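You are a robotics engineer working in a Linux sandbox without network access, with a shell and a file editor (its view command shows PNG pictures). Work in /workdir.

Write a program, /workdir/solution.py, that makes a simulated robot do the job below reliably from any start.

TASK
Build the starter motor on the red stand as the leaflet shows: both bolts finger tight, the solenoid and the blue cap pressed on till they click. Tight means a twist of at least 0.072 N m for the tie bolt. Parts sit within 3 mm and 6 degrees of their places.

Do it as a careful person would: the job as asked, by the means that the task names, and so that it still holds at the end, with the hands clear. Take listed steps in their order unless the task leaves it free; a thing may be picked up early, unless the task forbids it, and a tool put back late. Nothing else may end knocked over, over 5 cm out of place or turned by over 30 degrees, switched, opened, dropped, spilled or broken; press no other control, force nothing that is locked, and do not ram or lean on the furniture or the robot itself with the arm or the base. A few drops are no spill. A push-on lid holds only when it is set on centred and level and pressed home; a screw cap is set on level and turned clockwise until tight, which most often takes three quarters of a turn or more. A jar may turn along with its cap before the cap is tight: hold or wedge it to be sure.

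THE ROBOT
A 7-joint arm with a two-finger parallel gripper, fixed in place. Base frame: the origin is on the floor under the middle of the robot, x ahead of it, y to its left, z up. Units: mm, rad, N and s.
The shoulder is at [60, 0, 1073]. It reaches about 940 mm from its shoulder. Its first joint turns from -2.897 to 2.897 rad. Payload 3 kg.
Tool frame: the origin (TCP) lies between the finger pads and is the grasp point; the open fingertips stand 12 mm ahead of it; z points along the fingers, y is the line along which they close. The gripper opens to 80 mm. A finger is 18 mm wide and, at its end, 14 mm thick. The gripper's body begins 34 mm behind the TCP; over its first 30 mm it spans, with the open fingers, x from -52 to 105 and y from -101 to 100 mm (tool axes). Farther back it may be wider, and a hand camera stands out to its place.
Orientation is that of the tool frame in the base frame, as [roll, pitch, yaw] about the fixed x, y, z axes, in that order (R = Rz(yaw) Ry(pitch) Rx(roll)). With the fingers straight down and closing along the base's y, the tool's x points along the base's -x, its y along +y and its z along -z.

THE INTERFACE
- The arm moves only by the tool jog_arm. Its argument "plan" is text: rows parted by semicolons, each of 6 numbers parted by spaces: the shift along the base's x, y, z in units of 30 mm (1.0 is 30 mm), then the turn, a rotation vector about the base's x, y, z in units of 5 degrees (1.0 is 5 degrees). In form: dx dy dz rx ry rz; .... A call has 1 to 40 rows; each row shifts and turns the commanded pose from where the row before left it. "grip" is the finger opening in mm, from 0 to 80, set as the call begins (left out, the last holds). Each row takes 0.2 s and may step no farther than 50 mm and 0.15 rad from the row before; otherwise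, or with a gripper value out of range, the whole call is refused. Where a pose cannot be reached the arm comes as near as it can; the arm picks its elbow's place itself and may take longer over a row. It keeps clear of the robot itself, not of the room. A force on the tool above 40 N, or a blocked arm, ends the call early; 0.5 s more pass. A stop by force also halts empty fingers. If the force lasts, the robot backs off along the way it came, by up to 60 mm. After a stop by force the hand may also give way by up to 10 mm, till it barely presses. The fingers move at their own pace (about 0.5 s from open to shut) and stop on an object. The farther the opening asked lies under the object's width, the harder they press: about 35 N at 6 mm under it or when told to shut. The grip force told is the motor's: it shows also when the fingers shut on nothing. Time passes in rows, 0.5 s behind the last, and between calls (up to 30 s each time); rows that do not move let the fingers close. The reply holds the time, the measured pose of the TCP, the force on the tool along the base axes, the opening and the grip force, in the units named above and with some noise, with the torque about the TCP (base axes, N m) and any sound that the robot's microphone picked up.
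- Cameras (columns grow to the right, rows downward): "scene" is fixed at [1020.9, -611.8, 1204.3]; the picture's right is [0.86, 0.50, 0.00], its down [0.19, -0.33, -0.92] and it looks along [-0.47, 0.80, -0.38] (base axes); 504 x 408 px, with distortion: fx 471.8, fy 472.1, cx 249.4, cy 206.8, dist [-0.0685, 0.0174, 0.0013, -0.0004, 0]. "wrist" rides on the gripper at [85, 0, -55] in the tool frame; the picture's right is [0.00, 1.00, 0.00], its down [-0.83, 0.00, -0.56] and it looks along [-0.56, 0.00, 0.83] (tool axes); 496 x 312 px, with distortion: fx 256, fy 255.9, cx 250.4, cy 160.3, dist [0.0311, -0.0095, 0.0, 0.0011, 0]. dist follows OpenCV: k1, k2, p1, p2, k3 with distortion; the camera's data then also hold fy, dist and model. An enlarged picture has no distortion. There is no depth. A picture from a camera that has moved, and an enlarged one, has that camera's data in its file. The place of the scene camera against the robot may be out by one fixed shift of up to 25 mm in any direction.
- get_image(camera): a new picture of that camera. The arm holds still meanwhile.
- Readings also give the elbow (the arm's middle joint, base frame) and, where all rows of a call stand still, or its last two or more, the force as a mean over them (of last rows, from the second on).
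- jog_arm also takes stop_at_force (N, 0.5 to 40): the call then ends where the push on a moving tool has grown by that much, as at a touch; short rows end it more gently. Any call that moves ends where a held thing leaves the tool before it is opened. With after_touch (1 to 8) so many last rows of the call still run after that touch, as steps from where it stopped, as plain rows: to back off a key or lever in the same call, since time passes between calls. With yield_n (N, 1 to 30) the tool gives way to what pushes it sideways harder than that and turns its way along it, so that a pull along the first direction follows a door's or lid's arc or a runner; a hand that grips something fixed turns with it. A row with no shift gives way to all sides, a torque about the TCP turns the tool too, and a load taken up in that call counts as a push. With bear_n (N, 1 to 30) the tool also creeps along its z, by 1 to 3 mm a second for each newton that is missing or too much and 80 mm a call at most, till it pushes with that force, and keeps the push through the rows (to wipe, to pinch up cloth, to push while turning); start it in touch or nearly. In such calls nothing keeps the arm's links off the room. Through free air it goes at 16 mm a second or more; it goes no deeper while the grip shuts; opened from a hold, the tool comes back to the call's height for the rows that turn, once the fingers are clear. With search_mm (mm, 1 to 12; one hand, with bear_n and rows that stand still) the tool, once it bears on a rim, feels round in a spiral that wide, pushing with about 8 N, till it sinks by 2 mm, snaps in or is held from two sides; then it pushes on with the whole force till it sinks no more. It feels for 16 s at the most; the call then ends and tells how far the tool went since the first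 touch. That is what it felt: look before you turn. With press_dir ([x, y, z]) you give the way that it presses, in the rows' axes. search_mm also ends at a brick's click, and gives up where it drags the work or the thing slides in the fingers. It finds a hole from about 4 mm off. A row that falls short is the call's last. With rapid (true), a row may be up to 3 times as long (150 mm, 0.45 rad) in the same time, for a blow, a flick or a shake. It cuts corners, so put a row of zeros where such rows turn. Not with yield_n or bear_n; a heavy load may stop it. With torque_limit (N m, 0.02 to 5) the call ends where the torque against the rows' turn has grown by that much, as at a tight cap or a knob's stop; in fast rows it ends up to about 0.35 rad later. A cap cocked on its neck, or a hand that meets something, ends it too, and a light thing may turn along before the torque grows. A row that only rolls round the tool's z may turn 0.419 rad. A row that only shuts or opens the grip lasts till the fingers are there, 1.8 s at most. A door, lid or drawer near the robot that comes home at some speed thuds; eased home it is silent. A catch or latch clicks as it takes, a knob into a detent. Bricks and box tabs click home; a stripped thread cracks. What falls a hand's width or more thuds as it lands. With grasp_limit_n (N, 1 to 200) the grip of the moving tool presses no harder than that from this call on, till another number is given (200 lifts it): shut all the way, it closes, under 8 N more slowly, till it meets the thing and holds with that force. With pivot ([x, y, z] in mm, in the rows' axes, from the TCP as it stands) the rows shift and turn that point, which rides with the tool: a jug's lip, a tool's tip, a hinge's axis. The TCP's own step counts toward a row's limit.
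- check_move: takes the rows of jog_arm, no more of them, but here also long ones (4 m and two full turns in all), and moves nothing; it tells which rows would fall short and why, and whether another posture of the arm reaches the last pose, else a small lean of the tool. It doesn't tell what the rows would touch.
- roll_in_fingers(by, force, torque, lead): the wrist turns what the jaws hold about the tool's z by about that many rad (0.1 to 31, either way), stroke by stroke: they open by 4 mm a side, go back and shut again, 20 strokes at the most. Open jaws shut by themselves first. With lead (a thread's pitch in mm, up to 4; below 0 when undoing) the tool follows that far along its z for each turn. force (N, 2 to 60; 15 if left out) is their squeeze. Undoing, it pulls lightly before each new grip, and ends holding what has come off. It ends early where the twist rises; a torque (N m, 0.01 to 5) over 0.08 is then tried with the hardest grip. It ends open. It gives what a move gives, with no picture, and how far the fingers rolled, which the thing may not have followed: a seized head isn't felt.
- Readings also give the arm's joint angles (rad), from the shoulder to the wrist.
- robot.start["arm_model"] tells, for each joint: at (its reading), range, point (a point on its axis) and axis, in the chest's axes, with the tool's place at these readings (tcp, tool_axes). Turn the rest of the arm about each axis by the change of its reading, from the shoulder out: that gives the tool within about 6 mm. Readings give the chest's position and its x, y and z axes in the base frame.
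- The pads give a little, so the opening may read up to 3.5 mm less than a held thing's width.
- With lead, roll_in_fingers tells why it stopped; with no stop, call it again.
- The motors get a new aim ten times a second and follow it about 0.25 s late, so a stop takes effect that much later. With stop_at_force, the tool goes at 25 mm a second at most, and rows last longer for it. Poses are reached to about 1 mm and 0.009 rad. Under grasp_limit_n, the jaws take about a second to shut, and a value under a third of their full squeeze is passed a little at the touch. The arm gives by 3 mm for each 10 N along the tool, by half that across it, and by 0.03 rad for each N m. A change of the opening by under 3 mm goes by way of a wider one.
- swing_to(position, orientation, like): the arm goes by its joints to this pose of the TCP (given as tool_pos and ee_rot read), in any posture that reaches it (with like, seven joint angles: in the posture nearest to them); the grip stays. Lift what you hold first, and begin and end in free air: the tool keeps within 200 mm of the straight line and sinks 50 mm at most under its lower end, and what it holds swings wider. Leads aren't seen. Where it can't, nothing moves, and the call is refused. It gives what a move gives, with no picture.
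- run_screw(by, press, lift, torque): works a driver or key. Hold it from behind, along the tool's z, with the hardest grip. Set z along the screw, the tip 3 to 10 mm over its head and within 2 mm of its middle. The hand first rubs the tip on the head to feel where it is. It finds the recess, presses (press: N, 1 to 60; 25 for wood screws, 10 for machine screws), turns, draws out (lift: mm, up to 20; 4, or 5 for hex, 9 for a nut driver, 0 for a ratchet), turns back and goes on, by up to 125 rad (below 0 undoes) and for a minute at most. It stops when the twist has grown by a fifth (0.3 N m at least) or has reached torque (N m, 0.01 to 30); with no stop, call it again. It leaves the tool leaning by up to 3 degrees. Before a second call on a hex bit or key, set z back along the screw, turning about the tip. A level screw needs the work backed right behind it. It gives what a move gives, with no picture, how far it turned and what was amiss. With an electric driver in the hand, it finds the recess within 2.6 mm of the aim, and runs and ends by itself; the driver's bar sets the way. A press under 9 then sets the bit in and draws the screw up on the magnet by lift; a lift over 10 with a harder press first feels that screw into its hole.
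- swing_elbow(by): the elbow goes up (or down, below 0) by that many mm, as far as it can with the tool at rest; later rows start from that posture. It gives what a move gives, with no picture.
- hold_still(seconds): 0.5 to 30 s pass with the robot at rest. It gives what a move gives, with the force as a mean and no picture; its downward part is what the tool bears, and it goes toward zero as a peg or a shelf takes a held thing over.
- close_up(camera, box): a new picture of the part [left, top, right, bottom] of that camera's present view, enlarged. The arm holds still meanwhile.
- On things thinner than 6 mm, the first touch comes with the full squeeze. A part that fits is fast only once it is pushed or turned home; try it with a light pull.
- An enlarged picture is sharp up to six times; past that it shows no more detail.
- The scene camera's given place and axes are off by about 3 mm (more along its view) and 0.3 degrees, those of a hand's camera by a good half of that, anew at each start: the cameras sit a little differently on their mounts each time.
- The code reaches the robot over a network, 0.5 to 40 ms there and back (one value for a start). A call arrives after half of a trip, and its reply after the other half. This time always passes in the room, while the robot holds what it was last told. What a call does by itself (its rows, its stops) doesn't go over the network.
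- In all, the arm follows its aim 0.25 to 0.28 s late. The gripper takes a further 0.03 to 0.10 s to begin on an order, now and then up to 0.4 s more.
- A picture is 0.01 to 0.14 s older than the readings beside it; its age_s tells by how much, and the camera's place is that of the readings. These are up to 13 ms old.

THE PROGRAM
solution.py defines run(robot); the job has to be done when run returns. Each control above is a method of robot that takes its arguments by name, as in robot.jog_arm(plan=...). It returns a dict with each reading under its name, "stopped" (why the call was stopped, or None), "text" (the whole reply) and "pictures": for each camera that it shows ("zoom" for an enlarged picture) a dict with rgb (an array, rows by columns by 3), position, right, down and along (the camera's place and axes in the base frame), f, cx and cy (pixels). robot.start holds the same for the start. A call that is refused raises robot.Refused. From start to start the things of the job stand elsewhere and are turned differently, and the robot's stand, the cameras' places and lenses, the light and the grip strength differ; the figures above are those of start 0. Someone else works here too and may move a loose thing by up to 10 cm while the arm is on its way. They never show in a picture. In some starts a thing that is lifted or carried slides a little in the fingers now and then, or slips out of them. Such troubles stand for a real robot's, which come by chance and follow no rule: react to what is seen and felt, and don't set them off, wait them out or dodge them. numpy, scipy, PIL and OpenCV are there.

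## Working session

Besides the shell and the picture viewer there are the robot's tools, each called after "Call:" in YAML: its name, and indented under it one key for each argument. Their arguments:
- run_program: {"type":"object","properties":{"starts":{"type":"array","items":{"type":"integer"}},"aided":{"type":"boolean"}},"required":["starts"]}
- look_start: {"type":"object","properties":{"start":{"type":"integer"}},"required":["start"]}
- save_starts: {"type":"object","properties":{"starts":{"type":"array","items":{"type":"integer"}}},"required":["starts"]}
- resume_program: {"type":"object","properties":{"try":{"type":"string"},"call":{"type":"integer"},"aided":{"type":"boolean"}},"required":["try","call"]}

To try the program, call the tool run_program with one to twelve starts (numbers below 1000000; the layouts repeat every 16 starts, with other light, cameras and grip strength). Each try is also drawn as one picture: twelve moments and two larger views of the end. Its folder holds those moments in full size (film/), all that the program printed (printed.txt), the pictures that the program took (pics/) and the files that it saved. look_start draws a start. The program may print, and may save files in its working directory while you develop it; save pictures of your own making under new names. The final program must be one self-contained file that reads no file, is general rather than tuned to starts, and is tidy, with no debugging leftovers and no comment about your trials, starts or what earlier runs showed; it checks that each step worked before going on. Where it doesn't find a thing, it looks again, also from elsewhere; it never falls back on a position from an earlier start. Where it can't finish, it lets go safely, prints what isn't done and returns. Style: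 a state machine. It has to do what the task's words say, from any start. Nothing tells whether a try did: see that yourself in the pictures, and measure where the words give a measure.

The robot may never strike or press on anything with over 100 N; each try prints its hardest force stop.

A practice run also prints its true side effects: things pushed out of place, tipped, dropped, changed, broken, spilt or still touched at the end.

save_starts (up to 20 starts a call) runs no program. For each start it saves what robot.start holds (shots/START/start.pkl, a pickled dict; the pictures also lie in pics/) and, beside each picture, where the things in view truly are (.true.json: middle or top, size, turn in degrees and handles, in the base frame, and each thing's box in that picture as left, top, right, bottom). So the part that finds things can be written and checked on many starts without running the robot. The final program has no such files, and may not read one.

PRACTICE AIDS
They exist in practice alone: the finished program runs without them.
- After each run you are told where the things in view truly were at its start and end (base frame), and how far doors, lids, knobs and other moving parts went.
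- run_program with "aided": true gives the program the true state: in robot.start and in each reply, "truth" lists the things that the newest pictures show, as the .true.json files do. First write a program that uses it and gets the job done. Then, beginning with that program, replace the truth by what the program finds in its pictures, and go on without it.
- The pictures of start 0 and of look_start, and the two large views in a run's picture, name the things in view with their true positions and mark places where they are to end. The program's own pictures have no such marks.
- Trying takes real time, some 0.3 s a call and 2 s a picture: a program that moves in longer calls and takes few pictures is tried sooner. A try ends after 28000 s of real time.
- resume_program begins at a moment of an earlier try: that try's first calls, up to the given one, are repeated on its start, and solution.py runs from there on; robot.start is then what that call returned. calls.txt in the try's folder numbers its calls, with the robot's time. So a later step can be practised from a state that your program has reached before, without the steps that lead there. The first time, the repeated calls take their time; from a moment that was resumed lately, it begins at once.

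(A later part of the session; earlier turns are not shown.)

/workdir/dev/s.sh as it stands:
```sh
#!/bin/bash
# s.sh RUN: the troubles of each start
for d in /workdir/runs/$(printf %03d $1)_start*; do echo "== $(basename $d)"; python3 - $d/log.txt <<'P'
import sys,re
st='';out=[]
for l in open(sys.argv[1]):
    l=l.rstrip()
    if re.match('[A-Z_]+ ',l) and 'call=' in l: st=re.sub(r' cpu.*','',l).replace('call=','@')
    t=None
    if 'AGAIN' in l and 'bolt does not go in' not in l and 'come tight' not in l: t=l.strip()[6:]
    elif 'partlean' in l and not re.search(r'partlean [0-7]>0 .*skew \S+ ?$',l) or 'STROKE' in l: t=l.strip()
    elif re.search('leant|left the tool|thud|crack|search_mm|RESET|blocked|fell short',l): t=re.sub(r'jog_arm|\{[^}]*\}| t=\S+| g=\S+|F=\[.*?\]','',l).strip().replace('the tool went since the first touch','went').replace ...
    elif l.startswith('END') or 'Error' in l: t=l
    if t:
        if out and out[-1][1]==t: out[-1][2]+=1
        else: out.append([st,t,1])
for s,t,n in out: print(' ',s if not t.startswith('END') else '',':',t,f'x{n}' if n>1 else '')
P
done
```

Call:
run_program:
  starts: [130,131,132,133,134,135,136,137,138,139]

```text
start 130: the program ran to its end; ended at 1505 s after 581 calls; force stops 0; side effects: none; picture: runs/039_start130/film.png
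truly, at the start (base frame, mm): pinion drive middle [318.0, 823.0, 770.0], turned 123.0 degrees; planet carrier middle [321.0, 536.0, 772.0], turned -86.0 degrees; planet gear middle [183.0, 550.0, 746.0], turned -83.0 degrees; ring gear middle [745.0, 205.0, 762.0], turned -45.0 degrees; bearing disc middle [559.0, 244.0, 746.0], turned -137.0 degrees; rewound armature middle [300.0, 752.0, 822.0], turned -45.0 degrees; field yoke middle [501.0, 653.0, 774.0], turned 109.0 degrees; brush ring middle [722.0, 481.0, 748.0], turned -54.0 degrees; rear bracket middle [594.0, 328.0, 754.0], turned -133.0 degrees; solenoid core middle [562.0, 558.0, 768.0], turned -165.0 degrees; return spring middle [339.0, 654.0, 802.0], turned -41.0 degrees; tie bolt middle [340.0, 714.0, 818.0], turned -45.0 degrees; tie bolt middle [374.0, 680.0, 818.0], turned -45.0 degrees; solenoid can middle [686.0, 270.0, 781.0], turned -129.0 degrees; dust cap middle [641.0, 493.0, 747.0], turned 20.0 degrees
truly, at the end (base frame, mm): ring gear middle [456.0, 505.0, 834.0], turned 30.0 degrees; field yoke middle [456.0, 506.0, 886.0], turned 3.0 degrees; rear bracket middle [456.0, 506.0, 934.0], turned -45.0 degrees; tie bolt middle [430.0, 479.0, 875.0], turned -27.0 degrees; tie bolt middle [482.0, 532.0, 875.0], turned -112.0 degrees; solenoid can middle [496.0, 466.0, 853.0], turned -45.0 degrees; dust cap middle [456.0, 506.0, 946.0], turned -39.0 degrees; leaflet middle [725.0, 715.0, 873.0], turned -43.0 degrees
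truly, parts that move: tool box lid turns from 0 (shut) to 105 (open) degrees: -0 at the start, -0 to -0 on the way, -0 at the end
The starter motor is built.

start 131: the program ran to its end; ended at 1427 s after 561 calls; force stops 0; side effects: none; picture: runs/039_start131/film.png
truly, at the start (base frame, mm): pinion drive middle [481.0, 631.0, 770.0], turned 116.0 degrees; planet carrier middle [353.0, 402.0, 772.0], turned 96.0 degrees; planet gear middle [344.0, 480.0, 746.0], turned -13.0 degrees; planet gear middle [238.0, 531.0, 746.0], turned 47.0 degrees; ring gear middle [459.0, 328.0, 762.0], turned 19.0 degrees; bearing disc middle [787.0, 332.0, 746.0], turned 79.0 degrees; rewound armature middle [335.0, 717.0, 822.0], turned -45.0 degrees; field yoke middle [705.0, 411.0, 774.0], turned 107.0 degrees; brush ring middle [723.0, 36.0, 748.0], turned 132.0 degrees; rear bracket middle [585.0, 573.0, 754.0], turned -86.0 degrees; solenoid core middle [563.0, 309.0, 768.0], turned -146.0 degrees; tie bolt middle [376.0, 679.0, 818.0], turned -45.0 degrees; tie bolt middle [410.0, 645.0, 818.0], turned -45.0 degrees; solenoid can middle [688.0, 152.0, 781.0], turned 114.0 degrees; dust cap middle [629.0, 287.0, 747.0], turned 90.0 degrees
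truly, at the end (base frame, mm): ring gear middle [491.0, 470.0, 834.0], turned 65.0 degrees; field yoke middle [491.0, 470.0, 886.0], turned 92.0 degrees; rear bracket middle [491.0, 470.0, 934.0], turned -45.0 degrees; tie bolt middle [465.0, 444.0, 875.0], turned -11.0 degrees; tie bolt middle [518.0, 496.0, 875.0], turned -77.0 degrees; solenoid can middle [531.0, 431.0, 853.0], turned 135.0 degrees; dust cap middle [491.0, 470.0, 946.0], turned 151.0 degrees; leaflet middle [749.0, 684.0, 873.0], turned -41.0 degrees
truly, parts that move: tool box lid turns from 0 (shut) to 105 (open) degrees: -0 at the start, -0 to -0 on the way, -0 at the end
The starter motor is built.

start 132: the program ran to its end; ended at 1511 s after 585 calls; force stops 0; side effects: none; picture: runs/039_start132/film.png
truly, at the start (base frame, mm): pinion drive middle [279.0, 438.0, 770.0], turned 33.0 degrees; planet carrier middle [109.0, 668.0, 772.0], turned -124.0 degrees; planet gear middle [192.0, 336.0, 746.0], turned 162.0 degrees; planet gear middle [457.0, 586.0, 746.0], turned 75.0 degrees; planet gear middle [242.0, 394.0, 746.0], turned 163.0 degrees; ring gear middle [555.0, 389.0, 762.0], turned 144.0 degrees; bearing disc middle [485.0, 235.0, 746.0], turned 152.0 degrees; rewound armature middle [229.0, 682.0, 822.0], turned -45.0 degrees; field yoke middle [519.0, 477.0, 774.0], turned -45.0 degrees; brush ring middle [626.0, 46.0, 748.0], turned 52.0 degrees; rear bracket middle [320.0, 257.0, 754.0], turned -49.0 degrees; solenoid core middle [522.0, 309.0, 768.0], turned 20.0 degrees; return spring middle [255.0, 595.0, 802.0], turned -68.0 degrees; tie bolt middle [270.0, 643.0, 818.0], turned -45.0 degrees; tie bolt middle [303.0, 610.0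, 818.0], turned -45.0 degrees; solenoid can middle [516.0, 112.0, 781.0], turned -178.0 degrees
truly, at the end (base frame, mm): ring gear middle [385.0, 434.0, 834.0], turned 99.0 degrees; field yoke middle [386.0, 435.0, 886.0], turned -30.0 degrees; rear bracket middle [385.0, 435.0, 934.0], turned -45.0 degrees; tie bolt middle [359.0, 409.0, 875.0], turned -27.0 degrees; tie bolt middle [412.0, 461.0, 875.0], turned -112.0 degrees; solenoid can middle [425.0, 395.0, 853.0], turned 135.0 degrees; dust cap middle [385.0, 435.0, 945.0], turned 19.0 degrees; leaflet middle [652.0, 616.0, 873.0], turned -48.0 degrees
The starter motor is built.

start 133: the program ran to its end; ended at 2023 s after 725 calls; force stops 0; side effects: none; picture: runs/039_start133/film.png
truly, at the start (base frame, mm): pinion drive middle [492.0, 548.0, 770.0], turned -24.0 degrees; planet carrier middle [424.0, 611.0, 772.0], turned -52.0 degrees; planet gear middle [201.0, 415.0, 746.0], turned 132.0 degrees; planet gear middle [205.0, 520.0, 746.0], turned -41.0 degrees; planet gear middle [348.0, 730.0, 746.0], turned 37.0 degrees; ring gear middle [296.0, 314.0, 762.0], turned 138.0 degrees; bearing disc middle [540.0, 34.0, 746.0], turned 113.0 degrees; rewound armature middle [264.0, 646.0, 822.0], turned -45.0 degrees; field yoke middle [810.0, 342.0, 774.0], turned -63.0 degrees; brush ring middle [786.0, 146.0, 748.0], turned -16.0 degrees; rear bracket middle [551.0, 271.0, 754.0], turned 137.0 degrees; solenoid core middle [418.0, 244.0, 768.0], turned 153.0 degrees; return spring middle [287.0, 530.0, 802.0], turned -34.0 degrees; tie bolt middle [305.0, 608.0, 818.0], turned -45.0 degrees; tie bolt middle [339.0, 574.0, 818.0], turned -45.0 degrees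; solenoid can middle [656.0, 43.0, 781.0], turned 100.0 degrees
truly, at the end (base frame, mm): ring gear middle [421.0, 399.0, 834.0], turned 138.0 degrees; field yoke middle [421.0, 399.0, 886.0], turned -33.0 degrees; rear bracket middle [421.0, 400.0, 934.0], turned 135.0 degrees; tie bolt middle [395.0, 373.0, 875.0], turned -29.0 degrees; tie bolt middle [447.0, 426.0, 875.0], turned -60.0 degrees; solenoid can middle [460.0, 360.0, 853.0], turned 135.0 degrees; dust cap middle [421.0, 400.0, 946.0], turned 83.0 degrees; leaflet middle [660.0, 591.0, 873.0], turned -46.0 degrees
The starter motor is built.

start 134: the program ran to its end; ended at 1752 s after 660 calls; force stops 0; side effects: none; picture: runs/039_start134/film.png
truly, at the start (base frame, mm): pinion drive middle [629.0, 257.0, 770.0], turned 146.0 degrees; planet carrier middle [651.0, -198.0, 772.0], turned -148.0 degrees; planet gear middle [569.0, 251.0, 746.0], turned -93.0 degrees; planet gear middle [553.0, -158.0, 746.0], turned 93.0 degrees; planet gear middle [834.0, -20.0, 746.0], turned -6.0 degrees; ring gear middle [511.0, -398.0, 762.0], turned 23.0 degrees; bearing disc middle [696.0, -530.0, 746.0], turned 164.0 degrees; rewound armature middle [744.0, 220.0, 822.0], turned -90.0 degrees; field yoke middle [766.0, -228.0, 774.0], turned 38.0 degrees; brush ring middle [706.0, -362.0, 748.0], turned -149.0 degrees; rear bracket middle [823.0, -437.0, 754.0], turned 166.0 degrees; solenoid core middle [559.0, -217.0, 768.0], turned 17.0 degrees; return spring middle [705.0, 120.0, 802.0], turned -82.0 degrees; tie bolt middle [746.0, 164.0, 818.0], turned -90.0 degrees; tie bolt middle [746.0, 116.0, 818.0], turned -90.0 degrees; solenoid can middle [610.0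, -522.0, 781.0], turned 53.0 degrees
truly, at the end (base frame, mm): ring gear middle [680.0, -65.0, 834.0], turned 98.0 degrees; field yoke middle [680.0, -65.0, 886.0], turned -24.0 degrees; rear bracket middle [680.0, -64.0, 934.0], turned -90.0 degrees; tie bolt middle [643.0, -65.0, 875.0], turned -91.0 degrees; tie bolt middle [717.0, -65.0, 875.0], turned -104.0 degrees; solenoid can middle [680.0, -121.0, 853.0], turned 90.0 degrees; dust cap middle [680.0, -64.0, 945.0], turned -89.0 degrees; leaflet middle [981.0, -106.0, 873.0], turned -83.0 degrees
The starter motor is built.

start 135: the program ran to its end; ended at 1702 s after 647 calls; force stops 0; side effects: none; picture: runs/039_start135/film.png
truly, at the start (base frame, mm): pinion drive middle [182.0, 517.0, 770.0], turned -2.0 degrees; planet carrier middle [413.0, 752.0, 772.0], turned 170.0 degrees; planet gear middle [168.0, 611.0, 746.0], turned 85.0 degrees; planet gear middle [556.0, 629.0, 746.0], turned 163.0 degrees; planet gear middle [337.0, 599.0, 746.0], turned -46.0 degrees; ring gear middle [537.0, 334.0, 762.0], turned 3.0 degrees; bearing disc middle [649.0, 256.0, 746.0], turned -95.0 degrees; rewound armature middle [264.0, 788.0, 822.0], turned -45.0 degrees; field yoke middle [398.0, 409.0, 774.0], turned 38.0 degrees; brush ring middle [288.0, 555.0, 748.0], turned -137.0 degrees; rear bracket middle [604.0, 151.0, 754.0], turned -119.0 degrees; solenoid core middle [793.0, 238.0, 768.0], turned 65.0 degrees; return spring middle [293.0, 716.0, 802.0], turned -40.0 degrees; tie bolt middle [305.0, 750.0, 818.0], turned -45.0 degrees; tie bolt middle [339.0, 716.0, 818.0], turned -45.0 degrees; solenoid can middle [677.0, 438.0, 781.0], turned -170.0 degrees
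truly, at the end (base frame, mm): ring gear middle [421.0, 540.0, 834.0], turned 65.0 degrees; field yoke middle [420.0, 540.0, 886.0], turned 37.0 degrees; rear bracket middle [421.0, 540.0, 934.0], turned -45.0 degrees; tie bolt middle [395.0, 515.0, 875.0], turned -94.0 degrees; tie bolt middle [447.0, 567.0, 875.0], turned -45.0 degrees; solenoid can middle [460.0, 501.0, 853.0], turned -46.0 degrees; dust cap middle [421.0, 540.0, 945.0], turned -133.0 degrees; leaflet middle [643.0, 742.0, 873.0], turned -45.0 degrees
The starter motor is built.

start 136: the program ran to its end; ended at 1482 s after 584 calls; force stops 0; side effects: none; picture: runs/039_start136/film.png
truly, at the start (base frame, mm): pinion drive middle [142.0, 587.0, 770.0], turned -55.0 degrees; planet carrier middle [191.0, 519.0, 772.0], turned -180.0 degrees; planet gear middle [27.0, 607.0, 746.0], turned 88.0 degrees; planet gear middle [159.0, 779.0, 746.0], turned 6.0 degrees; planet gear middle [80.0, 610.0, 746.0], turned 119.0 degrees; ring gear middle [264.0, 429.0, 762.0], turned -102.0 degrees; bearing disc middle [532.0, 404.0, 746.0], turned 50.0 degrees; rewound armature middle [229.0, 752.0, 822.0], turned -45.0 degrees; field yoke middle [640.0, 422.0, 774.0], turned 35.0 degrees; brush ring middle [612.0, 192.0, 748.0], turned -175.0 degrees; rear bracket middle [480.0, 593.0, 754.0], turned -179.0 degrees; solenoid core middle [534.0, 225.0, 768.0], turned 92.0 degrees; return spring middle [255.0, 681.0, 802.0], turned -53.0 degrees; tie bolt middle [270.0, 714.0, 818.0], turned -45.0 degrees; tie bolt middle [303.0, 680.0, 818.0], turned -45.0 degrees; solenoid can middle [697.0, 319.0, 781.0], turned 108.0 degrees
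truly, at the end (base frame, mm): ring gear middle [385.0, 506.0, 834.0], turned -72.0 degrees; field yoke middle [385.0, 506.0, 886.0], turned 50.0 degrees; rear bracket middle [385.0, 506.0, 934.0], turned -45.0 degrees; tie bolt middle [359.0, 479.0, 875.0], turned -40.0 degrees; tie bolt middle [412.0, 532.0, 875.0], turned -35.0 degrees; solenoid can middle [425.0, 466.0, 853.0], turned 134.0 degrees; dust cap middle [385.0, 506.0, 946.0], turned -169.0 degrees; leaflet middle [625.0, 716.0, 873.0], turned -48.0 degrees
The starter motor is built.

start 137: the program ran to its end; ended at 1626 s after 629 calls; force stops 0; side effects: none; picture: runs/039_start137/film.png
truly, at the start (base frame, mm): pinion drive middle [334.0, 663.0, 770.0], turned 30.0 degrees; planet carrier middle [150.0, 523.0, 772.0], turned 136.0 degrees; planet gear middle [332.0, 440.0, 746.0], turned 142.0 degrees; planet gear middle [68.0, 709.0, 746.0], turned -57.0 degrees; planet gear middle [475.0, 657.0, 746.0], turned 54.0 degrees; ring gear middle [578.0, 362.0, 762.0], turned 66.0 degrees; bearing disc middle [325.0, 269.0, 746.0], turned 6.0 degrees; rewound armature middle [194.0, 788.0, 822.0], turned -45.0 degrees; field yoke middle [699.0, 147.0, 774.0], turned -178.0 degrees; brush ring middle [576.0, 507.0, 748.0], turned -156.0 degrees; rear bracket middle [216.0, 454.0, 754.0], turned 97.0 degrees; solenoid core middle [496.0, 151.0, 768.0], turned 29.0 degrees; return spring middle [222.0, 676.0, 802.0], turned -70.0 degrees; tie bolt middle [234.0, 750.0, 818.0], turned -45.0 degrees; tie bolt middle [268.0, 716.0, 818.0], turned -45.0 degrees; solenoid can middle [419.0, 395.0, 781.0], turned 49.0 degrees
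truly, at the end (base frame, mm): ring gear middle [350.0, 541.0, 834.0], turned 101.0 degrees; field yoke middle [350.0, 541.0, 886.0], turned -133.0 degrees; rear bracket middle [350.0, 541.0, 934.0], turned 135.0 degrees; tie bolt middle [324.0, 515.0, 875.0], turned -21.0 degrees; tie bolt middle [376.0, 567.0, 875.0], turned -39.0 degrees; solenoid can middle [390.0, 501.0, 853.0], turned 133.0 degrees; dust cap middle [350.0, 541.0, 945.0], turned 15.0 degrees; leaflet middle [602.0, 736.0, 873.0], turned -47.0 degrees
The starter motor is built.

start 138: the program ran to its end; ended at 1715 s after 665 calls; force stops 0; side effects: none; picture: runs/039_start138/film.png
truly, at the start (base frame, mm): pinion drive middle [348.0, 301.0, 770.0], turned -41.0 degrees; planet carrier middle [502.0, 611.0, 772.0], turned -169.0 degrees; planet gear middle [252.0, 460.0, 746.0], turned 68.0 degrees; planet gear middle [406.0, 682.0, 746.0], turned 161.0 degrees; planet gear middle [255.0, 539.0, 746.0], turned 22.0 degrees; ring gear middle [702.0, 55.0, 762.0], turned -136.0 degrees; bearing disc middle [481.0, 219.0, 746.0], turned 175.0 degrees; rewound armature middle [300.0, 682.0, 822.0], turned -45.0 degrees; field yoke middle [645.0, 336.0, 774.0], turned 138.0 degrees; brush ring middle [638.0, 191.0, 748.0], turned -103.0 degrees; rear bracket middle [586.0, 481.0, 754.0], turned -6.0 degrees; solenoid core middle [599.0, 96.0, 768.0], turned 12.0 degrees; return spring middle [345.0, 594.0, 802.0], turned -39.0 degrees; tie bolt middle [340.0, 643.0, 818.0], turned -45.0 degrees; tie bolt middle [374.0, 610.0, 818.0], turned -45.0 degrees; solenoid can middle [797.0, 312.0, 781.0], turned -91.0 degrees
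truly, at the end (base frame, mm): ring gear middle [456.0, 435.0, 834.0], turned -46.0 degrees; field yoke middle [456.0, 435.0, 886.0], turned 78.0 degrees; rear bracket middle [456.0, 435.0, 934.0], turned 135.0 degrees; tie bolt middle [430.0, 409.0, 875.0], turned -38.0 degrees; tie bolt middle [482.0, 461.0, 875.0], turned -92.0 degrees; solenoid can middle [496.0, 395.0, 853.0], turned -46.0 degrees; dust cap middle [456.0, 434.0, 946.0], turned -16.0 degrees; leaflet middle [701.0, 628.0, 873.0], turned -48.0 degrees
The starter motor is built.

start 139: the program ran to its end; ended at 1501 s after 575 calls; force stops 0; side effects: none; picture: runs/039_start139/film.png
truly, at the start (base frame, mm): pinion drive middle [56.0, 635.0, 770.0], turned 44.0 degrees; planet carrier middle [422.0, 609.0, 772.0], turned 130.0 degrees; planet gear middle [-8.0, 761.0, 746.0], turned -7.0 degrees; planet gear middle [396.0, 547.0, 746.0], turned 138.0 degrees; planet gear middle [287.0, 292.0, 746.0], turned -179.0 degrees; ring gear middle [388.0, 176.0, 762.0], turned -83.0 degrees; bearing disc middle [184.0, 415.0, 746.0], turned 96.0 degrees; rewound armature middle [158.0, 752.0, 822.0], turned -45.0 degrees; field yoke middle [249.0, 581.0, 774.0], turned 91.0 degrees; brush ring middle [572.0, 161.0, 748.0], turned 169.0 degrees; rear bracket middle [418.0, 340.0, 754.0], turned -119.0 degrees; solenoid core middle [652.0, 297.0, 768.0], turned -6.0 degrees; return spring middle [188.0, 650.0, 802.0], turned -33.0 degrees; tie bolt middle [199.0, 714.0, 818.0], turned -45.0 degrees; tie bolt middle [233.0, 680.0, 818.0], turned -45.0 degrees; solenoid can middle [475.0, 514.0, 781.0], turned 104.0 degrees
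truly, at the end (base frame, mm): ring gear middle [315.0, 505.0, 834.0], turned -9.0 degrees; field yoke middle [315.0, 505.0, 886.0], turned 106.0 degrees; rear bracket middle [315.0, 505.0, 934.0], turned 135.0 degrees; tie bolt middle [289.0, 479.0, 875.0], turned -25.0 degrees; tie bolt middle [341.0, 532.0, 875.0], turned -34.0 degrees; solenoid can middle [354.0, 466.0, 853.0], turned 136.0 degrees; dust cap middle [315.0, 505.0, 945.0], turned -22.0 degrees; leaflet middle [566.0, 684.0, 873.0], turned -47.0 degrees
The starter motor is built.
```

```bash
cd /workdir/dev; ./s.sh 39 | cut -c1-200
```

```text
== 039_start130
   : END left=0 call=581 cpu=165 real=1633 
== 039_start131
   : END left=0 call=561 cpu=153 real=1626 
== 039_start132
   : END left=0 call=585 cpu=158 real=1721 
== 039_start133
  APPROACH pinion drive @85 : the part was not where it had been seen 
  LOSE pinion drive @91 : the part was lost 
  CARRY planet gear @191 : #192  20  p=[347.0, 436.3, 864.6]  w=0.0 stopped in row 17: the held thing left the tool; RESET 
  LOSE planet gear @192 : the part was lost 
  APPROACH planet gear @243 : armature cost 29.0 tilt 0 lean 1>0 partlean 1>0 w24 z90 open 38.0 skew 0,0 PARK 
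  CARRY planet gear @269 : #270  40  p=[478.4, 573.0, 776.7]  w=0.0 stopped in row 28: the held thing left the tool; RESET 
  LOSE planet gear @270 : the part was lost 
   : END left=0 call=725 cpu=380 real=2142 
== 039_start134
  INSERT planet gear @151 : #156  4  p=[674.0, -53.5, 855.7]  w=16.9 went: [-0.9, -0.6, -0.3] 
  CARRY return spring @514 : #516  19  p=[678.5, -123.7, 884.3]  w=0.1 heard: thud | stopped in row 19: the held thing left the tool; RESET 
  LOSE return spring @516 : the part was lost 
  CARRY return spring @560 : #561  26  p=[669.9, -246.6, 772.0]  w=0.0 stopped in row 14: the held thing left the tool; RESET 
  LOSE return spring @561 : the part was lost 
  INSERT blue cap @645 : #653  4  p=[683.4, -63.3, 960.6]  w=25.5 went: [1.6, 1.2, -9.1] | heard: snap | stopped in row 4: SANK; RESET 
   : END left=0 call=660 cpu=207 real=1748 
== 039_start135
  CARRY armature @246 : #247  38  p=[412.2, 738.5, 878.2]  w=0.0 stopped in row 18: the held thing left the tool; RESET 
  LOSE armature @247 : the part was lost 
  CARRY armature @279 : #280  26  p=[384.1, 775.1, 876.3]  w=0.0 stopped in row 10: the held thing left the tool; RESET 
  LOSE armature @280 : the part was lost 
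  INSERT brush ring @355 : #362  4  p=[419.8, 540.5, 938.1]  w=46.7 went: [-1.4, -0.1, -0.3] 
  INSERT brush ring @355 : the part would not go in 
   : END left=0 call=647 cpu=215 real=1716 
== 039_start136
  INSERT brush ring @298 : #304  4  p=[384.4, 505.3, 936.1]  w=46.7 went: [-2.3, -3.1, -15.8] | stopped in row 4: SANK; RESET 
   : END left=0 call=584 cpu=159 real=1572 
== 039_start137
  APPROACH ring gear @203 : the part was not where it had been seen 
  LOSE ring gear @208 : the part was lost 
  INSERT solenoid can @586 : #594  4  p=[390.8, 500.0, 870.8]  w=43.5 went: [1.2, -1.5, -6.5] | heard: snap | stopped in row 4: SANK; RESET 
   : END left=0 call=629 cpu=195 real=1627 
== 039_start138
  APPROACH pinion drive @82 : the part was not where it had been seen 
  LOSE pinion drive @87 : the part was lost 
  INSERT tie bolt @420 : #428  4  p=[432.7, 411.3, 1087.2]  w=9.2 went: [1.9, 2.1, -0.6] 
  INSERT tie bolt @420 : the part would not go in 
   : END left=0 call=665 cpu=185 real=1742 
== 039_start139
   : END left=0 call=575 cpu=159 real=1497 
```

Call:
run_program:
  starts: [140,141,142,143,144,145,146,147,148,149]

```text
start 140: the program ran to its end; ended at 577 s after 302 calls; force stops 0; side effects: none; picture: runs/040_start140/film.png
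truly, at the start (base frame, mm): pinion drive middle [482.0, 272.0, 770.0], turned 5.0 degrees; planet carrier middle [486.0, 76.0, 772.0], turned -154.0 degrees; planet gear middle [772.0, 150.0, 746.0], turned 122.0 degrees; planet gear middle [570.0, 64.0, 746.0], turned 105.0 degrees; ring gear middle [458.0, -107.0, 762.0], turned -117.0 degrees; bearing disc middle [685.0, -266.0, 746.0], turned 154.0 degrees; rewound armature middle [694.0, 220.0, 822.0], turned -90.0 degrees; field yoke middle [687.0, -361.0, 774.0], turned -171.0 degrees; brush ring middle [717.0, -450.0, 748.0], turned 152.0 degrees; rear bracket middle [530.0, -244.0, 754.0], turned -168.0 degrees; solenoid core middle [526.0, -370.0, 768.0], turned -138.0 degrees; return spring middle [658.0, 156.0, 802.0], turned -83.0 degrees; tie bolt middle [696.0, 164.0, 818.0], turned -90.0 degrees; tie bolt middle [696.0, 116.0, 818.0], turned -90.0 degrees; solenoid can middle [759.0, -82.0, 781.0], turned 84.0 degrees; dust cap middle [714.0, -160.0, 747.0], turned -21.0 degrees
truly, at the end (base frame, mm): pinion drive middle [630.0, -65.0, 800.0], turned 68.0 degrees; planet carrier middle [630.0, -64.0, 816.0], turned 154.0 degrees; planet gear middle [623.0, -77.0, 844.0], turned 15.0 degrees; planet gear middle [622.0, -52.0, 844.0], turned 169.0 degrees; planet gear middle [644.0, -63.0, 844.0], turned 39.0 degrees; ring gear middle [458.0, -107.0, 762.0], turned -117.0 degrees; bearing disc middle [685.0, -266.0, 746.0], turned 154.0 degrees; rewound armature middle [694.0, 220.0, 822.0], turned -90.0 degrees; field yoke middle [687.0, -361.0, 774.0], turned -171.0 degrees; brush ring middle [717.0, -450.0, 748.0], turned 152.0 degrees; rear bracket middle [530.0, -244.0, 754.0], turned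 -168.0 degrees; solenoid core middle [526.0, -370.0, 768.0], turned -138.0 degrees; return spring middle [658.0, 156.0, 802.0], turned -83.0 degrees; tie bolt middle [696.0, 164.0, 818.0], turned -90.0 degrees; tie bolt middle [696.0, 116.0, 818.0], turned -90.0 degrees; solenoid can middle [759.0, -82.0, 781.0], turned 84.0 degrees
Stopped at the planet gear: the part does not sit right.
Not done: planet gear, ring gear, bearing disc, armature, field yoke, brush ring, rear bracket, tie bolt, tie bolt, solenoid core, return spring, solenoid can, blue cap

start 141: the program ran to its end; ended at 1769 s after 661 calls; force stops 0; side effects: none; picture: runs/040_start141/film.png
truly, at the start (base frame, mm): pinion drive middle [541.0, 453.0, 770.0], turned -157.0 degrees; planet carrier middle [488.0, 325.0, 778.0], turned 92.0 degrees; planet gear middle [171.0, 437.0, 746.0], turned -108.0 degrees; planet gear middle [420.0, 245.0, 746.0], turned -174.0 degrees; ring gear middle [239.0, 378.0, 762.0], turned 77.0 degrees; bearing disc middle [542.0, 118.0, 746.0], turned 57.0 degrees; rewound armature middle [264.0, 646.0, 822.0], turned -45.0 degrees; field yoke middle [389.0, 525.0, 774.0], turned -65.0 degrees; brush ring middle [782.0, 135.0, 748.0], turned 149.0 degrees; rear bracket middle [637.0, 233.0, 754.0], turned -116.0 degrees; solenoid core middle [497.0, 231.0, 768.0], turned 156.0 degrees; tie bolt middle [305.0, 608.0, 818.0], turned -45.0 degrees; tie bolt middle [339.0, 574.0, 818.0], turned -45.0 degrees; solenoid can middle [766.0, 254.0, 781.0], turned 64.0 degrees; dust cap middle [668.0, 336.0, 747.0], turned -123.0 degrees
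truly, at the end (base frame, mm): ring gear middle [421.0, 400.0, 834.0], turned 31.0 degrees; field yoke middle [421.0, 399.0, 886.0], turned -21.0 degrees; rear bracket middle [421.0, 400.0, 934.0], turned -45.0 degrees; tie bolt middle [395.0, 373.0, 875.0], turned -31.0 degrees; tie bolt middle [447.0, 426.0, 875.0], turned -54.0 degrees; solenoid can middle [460.0, 360.0, 853.0], turned 134.0 degrees; dust cap middle [421.0, 400.0, 945.0], turned -61.0 degrees; leaflet middle [719.0, 554.0, 873.0], turned -50.0 degrees
truly, parts that move: tool box lid turns from 0 (shut) to 105 (open) degrees: -0 at the start, -0 to -0 on the way, -0 at the end
The starter motor is built.

start 142: the program ran to its end; ended at 1652 s after 607 calls; force stops 0; side effects: none; picture: runs/040_start142/film.png
truly, at the start (base frame, mm): pinion drive middle [503.0, 213.0, 770.0], turned -41.0 degrees; planet carrier middle [514.0, 117.0, 772.0], turned -121.0 degrees; planet gear middle [564.0, 206.0, 746.0], turned 60.0 degrees; planet gear middle [536.0, 277.0, 746.0], turned 28.0 degrees; planet gear middle [771.0, 382.0, 746.0], turned 48.0 degrees; ring gear middle [467.0, -317.0, 762.0], turned 143.0 degrees; bearing disc middle [427.0, -224.0, 746.0], turned -119.0 degrees; rewound armature middle [694.0, 370.0, 822.0], turned -90.0 degrees; field yoke middle [681.0, -175.0, 774.0], turned 47.0 degrees; brush ring middle [769.0, 52.0, 748.0], turned -48.0 degrees; rear bracket middle [525.0, -158.0, 754.0], turned -165.0 degrees; solenoid core middle [468.0, -10.0, 768.0], turned 11.0 degrees; return spring middle [647.0, 290.0, 802.0], turned -111.0 degrees; tie bolt middle [696.0, 314.0, 818.0], turned -90.0 degrees; tie bolt middle [696.0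, 266.0, 818.0], turned -90.0 degrees; solenoid can middle [775.0, -145.0, 781.0], turned 10.0 degrees
truly, at the end (base frame, mm): ring gear middle [630.0, 85.0, 834.0], turned -126.0 degrees; field yoke middle [630.0, 85.0, 886.0], turned 77.0 degrees; rear bracket middle [630.0, 85.0, 934.0], turned -90.0 degrees; tie bolt middle [593.0, 85.0, 875.0], turned -137.0 degrees; tie bolt middle [667.0, 85.0, 875.0], turned -92.0 degrees; solenoid can middle [630.0, 29.0, 853.0], turned 89.0 degrees; dust cap middle [630.0, 85.0, 946.0], turned 105.0 degrees; leaflet middle [953.0, 16.0, 873.0], turned -96.0 degrees
The starter motor is built.

start 143: the program ran to its end; ended at 1772 s after 691 calls; force stops 0; side effects: none; picture: runs/040_start143/film.png
truly, at the start (base frame, mm): pinion drive middle [825.0, 156.0, 770.0], turned -158.0 degrees; planet carrier middle [558.0, 32.0, 772.0], turned -12.0 degrees; planet gear middle [568.0, 165.0, 746.0], turned -144.0 degrees; planet gear middle [790.0, 56.0, 746.0], turned -83.0 degrees; planet gear middle [797.0, 96.0, 746.0], turned 174.0 degrees; ring gear middle [523.0, -157.0, 762.0], turned 119.0 degrees; bearing disc middle [766.0, -188.0, 746.0], turned 168.0 degrees; rewound armature middle [744.0, 320.0, 822.0], turned -90.0 degrees; field yoke middle [663.0, 131.0, 774.0], turned -152.0 degrees; brush ring middle [801.0, -15.0, 748.0], turned -169.0 degrees; rear bracket middle [674.0, -204.0, 754.0], turned 166.0 degrees; solenoid core middle [798.0, -328.0, 768.0], turned 89.0 degrees; return spring middle [715.0, 252.0, 802.0], turned -76.0 degrees; tie bolt middle [745.0, 265.0, 818.0], turned -90.0 degrees; tie bolt middle [745.0, 217.0, 818.0], turned -90.0 degrees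; solenoid can middle [638.0, -392.0, 781.0], turned 98.0 degrees
truly, at the end (base frame, mm): ring gear middle [680.0, 35.0, 834.0], turned 179.0 degrees; field yoke middle [680.0, 35.0, 886.0], turned 179.0 degrees; rear bracket middle [681.0, 35.0, 934.0], turned 90.0 degrees; tie bolt middle [643.0, 35.0, 875.0], turned -137.0 degrees; tie bolt middle [717.0, 35.0, 875.0], turned -73.0 degrees; solenoid can middle [680.0, -21.0, 853.0], turned 90.0 degrees; dust cap middle [681.0, 35.0, 945.0], turned -47.0 degrees; leaflet middle [979.0, 20.0, 873.0], turned -90.0 degrees
The starter motor is built.

start 144: the program ran to its end; ended at 1563 s after 601 calls; force stops 0; side effects: none; picture: runs/040_start144/film.png
truly, at the start (base frame, mm): pinion drive middle [521.0, 564.0, 770.0], turned 33.0 degrees; planet carrier middle [702.0, 354.0, 772.0], turned 89.0 degrees; planet gear middle [311.0, 397.0, 746.0], turned -3.0 degrees; planet gear middle [369.0, 411.0, 746.0], turned -31.0 degrees; ring gear middle [549.0, 135.0, 762.0], turned -98.0 degrees; bearing disc middle [843.0, 70.0, 746.0], turned 44.0 degrees; rewound armature middle [441.0, 540.0, 822.0], turned -45.0 degrees; field yoke middle [927.0, -75.0, 774.0], turned -42.0 degrees; brush ring middle [774.0, -116.0, 748.0], turned -85.0 degrees; rear bracket middle [660.0, -25.0, 754.0], turned 113.0 degrees; solenoid core middle [571.0, -1.0, 768.0], turned 48.0 degrees; return spring middle [449.0, 456.0, 802.0], turned -57.0 degrees; tie bolt middle [482.0, 502.0, 818.0], turned -45.0 degrees; tie bolt middle [516.0, 468.0, 818.0], turned -45.0 degrees; solenoid can middle [709.0, 171.0, 781.0], turned -82.0 degrees; dust cap middle [887.0, 123.0, 747.0], turned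 74.0 degrees
truly, at the end (base frame, mm): ring gear middle [597.0, 293.0, 834.0], turned -68.0 degrees; field yoke middle [598.0, 293.0, 886.0], turned 79.0 degrees; rear bracket middle [597.0, 293.0, 934.0], turned 135.0 degrees; tie bolt middle [571.0, 267.0, 875.0], turned -83.0 degrees; tie bolt middle [624.0, 320.0, 875.0], turned -51.0 degrees; solenoid can middle [637.0, 254.0, 853.0], turned -45.0 degrees; dust cap middle [597.0, 293.0, 945.0], turned 99.0 degrees; leaflet middle [868.0, 400.0, 873.0], turned -44.0 degrees
The starter motor is built.

start 145: the program ran to its end; ended at 1615 s after 625 calls; force stops 0; side effects: none; picture: runs/040_start145/film.png
truly, at the start (base frame, mm): pinion drive middle [506.0, 253.0, 770.0], turned 87.0 degrees; planet carrier middle [625.0, 257.0, 772.0], turned 18.0 degrees; planet gear middle [589.0, 323.0, 746.0], turned -98.0 degrees; planet gear middle [521.0, 71.0, 746.0], turned 21.0 degrees; planet gear middle [508.0, 187.0, 746.0], turned -126.0 degrees; ring gear middle [815.0, -188.0, 762.0], turned -11.0 degrees; bearing disc middle [777.0, -49.0, 746.0], turned 155.0 degrees; rewound armature middle [744.0, 370.0, 822.0], turned -90.0 degrees; field yoke middle [674.0, -83.0, 774.0], turned -163.0 degrees; brush ring middle [502.0, -115.0, 748.0], turned 74.0 degrees; rear bracket middle [794.0, 160.0, 754.0], turned -131.0 degrees; solenoid core middle [581.0, -34.0, 768.0], turned -176.0 degrees; tie bolt middle [745.0, 315.0, 818.0], turned -90.0 degrees; tie bolt middle [745.0, 267.0, 818.0], turned -90.0 degrees; solenoid can middle [543.0, -314.0, 781.0], turned 89.0 degrees; dust cap middle [621.0, -270.0, 747.0], turned -143.0 degrees
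truly, at the end (base frame, mm): ring gear middle [680.0, 85.0, 834.0], turned 19.0 degrees; field yoke middle [680.0, 85.0, 886.0], turned 137.0 degrees; rear bracket middle [680.0, 85.0, 934.0], turned -90.0 degrees; tie bolt middle [643.0, 85.0, 875.0], turned -70.0 degrees; tie bolt middle [717.0, 85.0, 875.0], turned -88.0 degrees; solenoid can middle [680.0, 29.0, 853.0], turned 90.0 degrees; dust cap middle [680.0, 85.0, 946.0], turned -113.0 degrees; leaflet middle [968.0, 62.0, 873.0], turned -90.0 degrees
The starter motor is built.

start 146: the program ran to its end; ended at 1979 s after 723 calls; force stops 0; side effects: none; picture: runs/040_start146/film.png
truly, at the start (base frame, mm): pinion drive middle [318.0, 823.0, 770.0], turned 123.0 degrees; planet carrier middle [321.0, 536.0, 772.0], turned -86.0 degrees; planet gear middle [183.0, 550.0, 746.0], turned -83.0 degrees; planet gear middle [421.0, 622.0, 746.0], turned 137.0 degrees; ring gear middle [745.0, 205.0, 762.0], turned -45.0 degrees; bearing disc middle [559.0, 244.0, 746.0], turned -137.0 degrees; rewound armature middle [300.0, 752.0, 822.0], turned -45.0 degrees; field yoke middle [501.0, 653.0, 774.0], turned 109.0 degrees; brush ring middle [722.0, 481.0, 748.0], turned -54.0 degrees; rear bracket middle [594.0, 328.0, 754.0], turned -133.0 degrees; solenoid core middle [562.0, 558.0, 768.0], turned -165.0 degrees; return spring middle [339.0, 654.0, 802.0], turned -41.0 degrees; tie bolt middle [340.0, 714.0, 818.0], turned -45.0 degrees; tie bolt middle [374.0, 680.0, 818.0], turned -45.0 degrees; solenoid can middle [686.0, 270.0, 781.0], turned -129.0 degrees; dust cap middle [641.0, 493.0, 747.0], turned 20.0 degrees
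truly, at the end (base frame, mm): ring gear middle [456.0, 506.0, 834.0], turned 30.0 degrees; rewound armature middle [456.0, 505.0, 893.0], turned -75.0 degrees; field yoke middle [456.0, 506.0, 886.0], turned 19.0 degrees; rear bracket middle [456.0, 506.0, 934.0], turned -45.0 degrees; tie bolt middle [430.0, 479.0, 875.0], turned -35.0 degrees; tie bolt middle [482.0, 532.0, 875.0], turned -38.0 degrees; solenoid can middle [496.0, 466.0, 853.0], turned -46.0 degrees; dust cap middle [420.0, 315.0, 747.0], turned -151.0 degrees; leaflet middle [725.0, 715.0, 873.0], turned -43.0 degrees
Stopped at the blue cap: the part was not where it had been seen.
Not done: blue cap

start 147: the program ran to its end; ended at 1471 s after 577 calls; force stops 0; side effects: none; picture: runs/040_start147/film.png
truly, at the start (base frame, mm): pinion drive middle [481.0, 631.0, 770.0], turned 116.0 degrees; planet carrier middle [353.0, 402.0, 772.0], turned 96.0 degrees; planet gear middle [288.0, 515.0, 746.0], turned 59.0 degrees; planet gear middle [344.0, 480.0, 746.0], turned -13.0 degrees; planet gear middle [238.0, 531.0, 746.0], turned 47.0 degrees; ring gear middle [459.0, 328.0, 762.0], turned 19.0 degrees; bearing disc middle [787.0, 332.0, 746.0], turned 79.0 degrees; rewound armature middle [335.0, 717.0, 822.0], turned -45.0 degrees; field yoke middle [705.0, 411.0, 774.0], turned 107.0 degrees; brush ring middle [723.0, 36.0, 748.0], turned 132.0 degrees; rear bracket middle [585.0, 573.0, 754.0], turned -86.0 degrees; solenoid core middle [563.0, 309.0, 768.0], turned -146.0 degrees; return spring middle [368.0, 642.0, 802.0], turned -33.0 degrees; tie bolt middle [376.0, 679.0, 818.0], turned -45.0 degrees; tie bolt middle [410.0, 645.0, 818.0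], turned -45.0 degrees; solenoid can middle [688.0, 152.0, 781.0], turned 114.0 degrees
truly, at the end (base frame, mm): ring gear middle [491.0, 470.0, 834.0], turned 63.0 degrees; field yoke middle [491.0, 470.0, 886.0], turned 47.0 degrees; rear bracket middle [491.0, 470.0, 934.0], turned -45.0 degrees; tie bolt middle [465.0, 444.0, 875.0], turned -91.0 degrees; tie bolt middle [518.0, 496.0, 875.0], turned -156.0 degrees; solenoid can middle [531.0, 431.0, 853.0], turned 134.0 degrees; dust cap middle [491.0, 470.0, 946.0], turned 150.0 degrees; leaflet middle [749.0, 684.0, 873.0], turned -41.0 degrees
The starter motor is built.

start 148: the program ran to its end; ended at 1692 s after 631 calls; force stops 0; side effects: none; picture: runs/040_start148/film.png
truly, at the start (base frame, mm): pinion drive middle [279.0, 438.0, 770.0], turned 33.0 degrees; planet carrier middle [109.0, 668.0, 772.0], turned -124.0 degrees; planet gear middle [192.0, 336.0, 746.0], turned 162.0 degrees; planet gear middle [457.0, 586.0, 746.0], turned 75.0 degrees; planet gear middle [242.0, 394.0, 746.0], turned 163.0 degrees; ring gear middle [555.0, 389.0, 762.0], turned 144.0 degrees; bearing disc middle [485.0, 235.0, 746.0], turned 152.0 degrees; rewound armature middle [229.0, 682.0, 822.0], turned -45.0 degrees; field yoke middle [519.0, 477.0, 774.0], turned -45.0 degrees; brush ring middle [626.0, 46.0, 748.0], turned 52.0 degrees; rear bracket middle [320.0, 257.0, 754.0], turned -49.0 degrees; solenoid core middle [522.0, 309.0, 768.0], turned 20.0 degrees; return spring middle [255.0, 595.0, 802.0], turned -68.0 degrees; tie bolt middle [269.0, 643.0, 818.0], turned -45.0 degrees; tie bolt middle [303.0, 610.0, 818.0], turned -45.0 degrees; solenoid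 can middle [516.0, 112.0, 781.0], turned -178.0 degrees
truly, at the end (base frame, mm): ring gear middle [385.0, 434.0, 834.0], turned 99.0 degrees; field yoke middle [385.0, 434.0, 886.0], turned -45.0 degrees; rear bracket middle [385.0, 434.0, 934.0], turned -46.0 degrees; tie bolt middle [359.0, 409.0, 875.0], turned -49.0 degrees; tie bolt middle [412.0, 461.0, 875.0], turned -30.0 degrees; solenoid can middle [425.0, 395.0, 853.0], turned 136.0 degrees; dust cap middle [385.0, 434.0, 945.0], turned 20.0 degrees; leaflet middle [652.0, 616.0, 873.0], turned -48.0 degrees
The starter motor is built.

start 149: the program ran to its end; ended at 1817 s after 668 calls; force stops 0; side effects: none; picture: runs/040_start149/film.png
truly, at the start (base frame, mm): pinion drive middle [492.0, 548.0, 770.0], turned -24.0 degrees; planet carrier middle [424.0, 611.0, 772.0], turned -52.0 degrees; planet gear middle [201.0, 415.0, 746.0], turned 132.0 degrees; planet gear middle [205.0, 520.0, 746.0], turned -41.0 degrees; planet gear middle [348.0, 730.0, 746.0], turned 37.0 degrees; ring gear middle [296.0, 314.0, 762.0], turned 138.0 degrees; bearing disc middle [540.0, 34.0, 746.0], turned 113.0 degrees; rewound armature middle [264.0, 646.0, 822.0], turned -45.0 degrees; field yoke middle [810.0, 342.0, 774.0], turned -63.0 degrees; brush ring middle [786.0, 146.0, 748.0], turned -16.0 degrees; rear bracket middle [551.0, 271.0, 754.0], turned 137.0 degrees; solenoid core middle [418.0, 244.0, 768.0], turned 153.0 degrees; return spring middle [287.0, 530.0, 802.0], turned -34.0 degrees; tie bolt middle [305.0, 608.0, 818.0], turned -45.0 degrees; tie bolt middle [339.0, 574.0, 818.0], turned -45.0 degrees; solenoid can middle [656.0, 43.0, 781.0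], turned 100.0 degrees
truly, at the end (base frame, mm): ring gear middle [420.0, 400.0, 834.0], turned 138.0 degrees; field yoke middle [420.0, 400.0, 886.0], turned 27.0 degrees; rear bracket middle [421.0, 400.0, 934.0], turned 134.0 degrees; tie bolt middle [395.0, 373.0, 875.0], turned -39.0 degrees; tie bolt middle [447.0, 426.0, 875.0], turned -40.0 degrees; solenoid can middle [460.0, 360.0, 853.0], turned 135.0 degrees; dust cap middle [421.0, 400.0, 946.0], turned 83.0 degrees; leaflet middle [660.0, 591.0, 873.0], turned -46.0 degrees
The starter motor is built.
```

```bash
cd /workdir/dev; ./s.sh 40 | cut -c1-200
```

```text
== 040_start140
  INSERT planet gear @192 : #197  4  p=[621.4, -81.6, 853.6]  w=16.5 went: [-2.6, -2.5, -0.6] 
  INSPECT planet gear @203 : the part does not sit right x5
   : END left=13 call=302 cpu=93 real=666 
== 040_start141
  DRAW_BACK planet gear @180 : the arm met something on its way 
  APPROACH brush ring @305 : the part was not where it had been seen 
  LOSE brush ring @310 : the part was lost 
  INSPECT brush ring @352 : the part does not sit right 
   : END left=0 call=661 cpu=231 real=2001 
== 040_start142
  APPROACH planet gear @152 : the part was not where it had been seen 
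  LOSE planet gear @157 : the part was lost 
  APPROACH planet gear @204 : armature cost 28.9 tilt 0 lean 1>0 partlean 1>0 w24 z90 open 38.0 skew 0,0 PARK 
   : END left=0 call=607 cpu=260 real=1773 
== 040_start143
  CARRY planet carrier @110 : #111  15  p=[595.0, 31.7, 888.4]  w=0.0 stopped in row 11: the held thing left the tool; RESET 
  LOSE planet carrier @111 : the part was lost 
  APPROACH ring gear @231 : brush ring cost 37.3 tilt 0 lean 0>0 partlean 0>0 w47 z18 open 61.0 skew 0,0 PARK 
  CARRY blue cap @610 : #611  34  p=[657.6, -89.1, 971.0]  w=0.1 heard: thud | stopped in row 28: the held thing left the tool; RESET 
  LOSE blue cap @611 : the part was lost 
  APPROACH blue cap @640 : blue cap cost 40.5 tilt 120 lean 29>30 partlean 91>90 w27 z-1 open 41.0 skew 0,0 PARK 
  LOSE blue cap @658 : the part was lost 
  APPROACH blue cap @670 : blue cap cost 28.3 tilt 75 lean 15>75 partlean 90>0 w27 z17 open 41.0 skew 0,0 
   : END left=0 call=691 cpu=239 real=1672 
== 040_start144
  INSPECT solenoid can @542 : the part does not sit right 
   : END left=0 call=601 cpu=179 real=1647 
== 040_start145
  APPROACH planet gear @180 : the part was not where it had been seen 
  LOSE planet gear @185 : the part was lost 
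   : END left=0 call=625 cpu=198 real=1639 
== 040_start146
  CARRY planet carrier @107 : #108  20  p=[398.8, 562.6, 889.8]  w=0.0 stopped in row 14: the held thing left the tool; RESET 
  LOSE planet carrier @108 : the part was lost 
  APPROACH planet carrier @133 : planet carrier cost 52.6 tilt 71 lean 0>0 partlean 71>71 w40 z55 open 66 skew 0,0 PARK 
  LOSE planet carrier @147 : the part was lost 
  APPROACH planet carrier @157 : planet carrier cost 17.8 tilt 55 lean 19>55 partlean 71>0 w42 z58 open 56.0 skew 0,0 
  CARRY bearing disc @282 : #283  26  p=[463.1, 345.9, 767.9]  w=0.1 stopped in row 11: the held thing left the tool; RESET 
  LOSE bearing disc @283 : the part was lost 
  CARRY blue cap @664 : #665  25  p=[535.1, 405.0, 933.2]  w=0.0 stopped in row 17: the held thing left the tool; RESET 
  LOSE blue cap @665 : the part was lost x2
  APPROACH blue cap @699 : blue cap cost 17.7 tilt 20 lean 2>20 partlean 18>0 w27 z23 open 41.0 skew 0,0 
  APPROACH blue cap @699 : the part was not where it had been seen 
  APPROACH blue cap @704 : blue cap cost 17.7 tilt 20 lean 2>20 partlean 18>0 w27 z23 open 41.0 skew 0,0 
  APPROACH blue cap @704 : the part was not where it had been seen 
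  APPROACH blue cap @709 : blue cap cost 17.7 tilt 20 lean 3>20 partlean 17>0 w27 z23 open 41.0 skew 0,0 
  APPROACH blue cap @709 : the part was not where it had been seen 
  APPROACH blue cap @714 : blue cap cost 17.7 tilt 20 lean 3>20 partlean 17>0 w27 z23 open 41.0 skew 0,0 
  APPROACH blue cap @714 : the part was not where it had been seen 
  APPROACH blue cap @719 : blue cap cost 17.8 tilt 20 lean 3>20 partlean 17>0 w27 z23 open 41.0 skew 0,0 
  APPROACH blue cap @719 : the part was not where it had been seen 
   : END left=1 call=723 cpu=338 real=2031 
== 040_start147
   : END left=0 call=577 cpu=163 real=1582 
== 040_start148
  APPROACH planet carrier @109 : the part was not where it had been seen 
  LOSE planet carrier @115 : the part was lost 
  APPROACH planet carrier @144 : planet carrier cost 48.9 tilt 105 lean 31>33 partlean 136>72 w42 z42 open 56.0 skew 0,0 PARK 
  LOSE planet carrier @162 : the part was lost 
  APPROACH planet carrier @173 : planet carrier cost 14.0 tilt 65 lean 6>65 partlean 71>0 w42 z57 open 56.0 skew 0,0 
   : END left=0 call=631 cpu=275 real=1854 
== 040_start149
  APPROACH planet gear @186 : armature cost 29.0 tilt 0 lean 1>0 partlean 1>0 w24 z90 open 38.0 skew 0,0 PARK 
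  LOSE armature @277 : the part was lost 
  INSERT armature @300 : #305  4  p=[420.9, 401.5, 928.4]  w=23.5 went: [-1.3, 1.4, -24.1] | stopped in row 4: SANK; RESET 
  APPROACH brush ring @335 : the part was not where it had been seen 
  LOSE brush ring @340 : the part was lost 
   : END left=0 call=668 cpu=345 real=1971 
```

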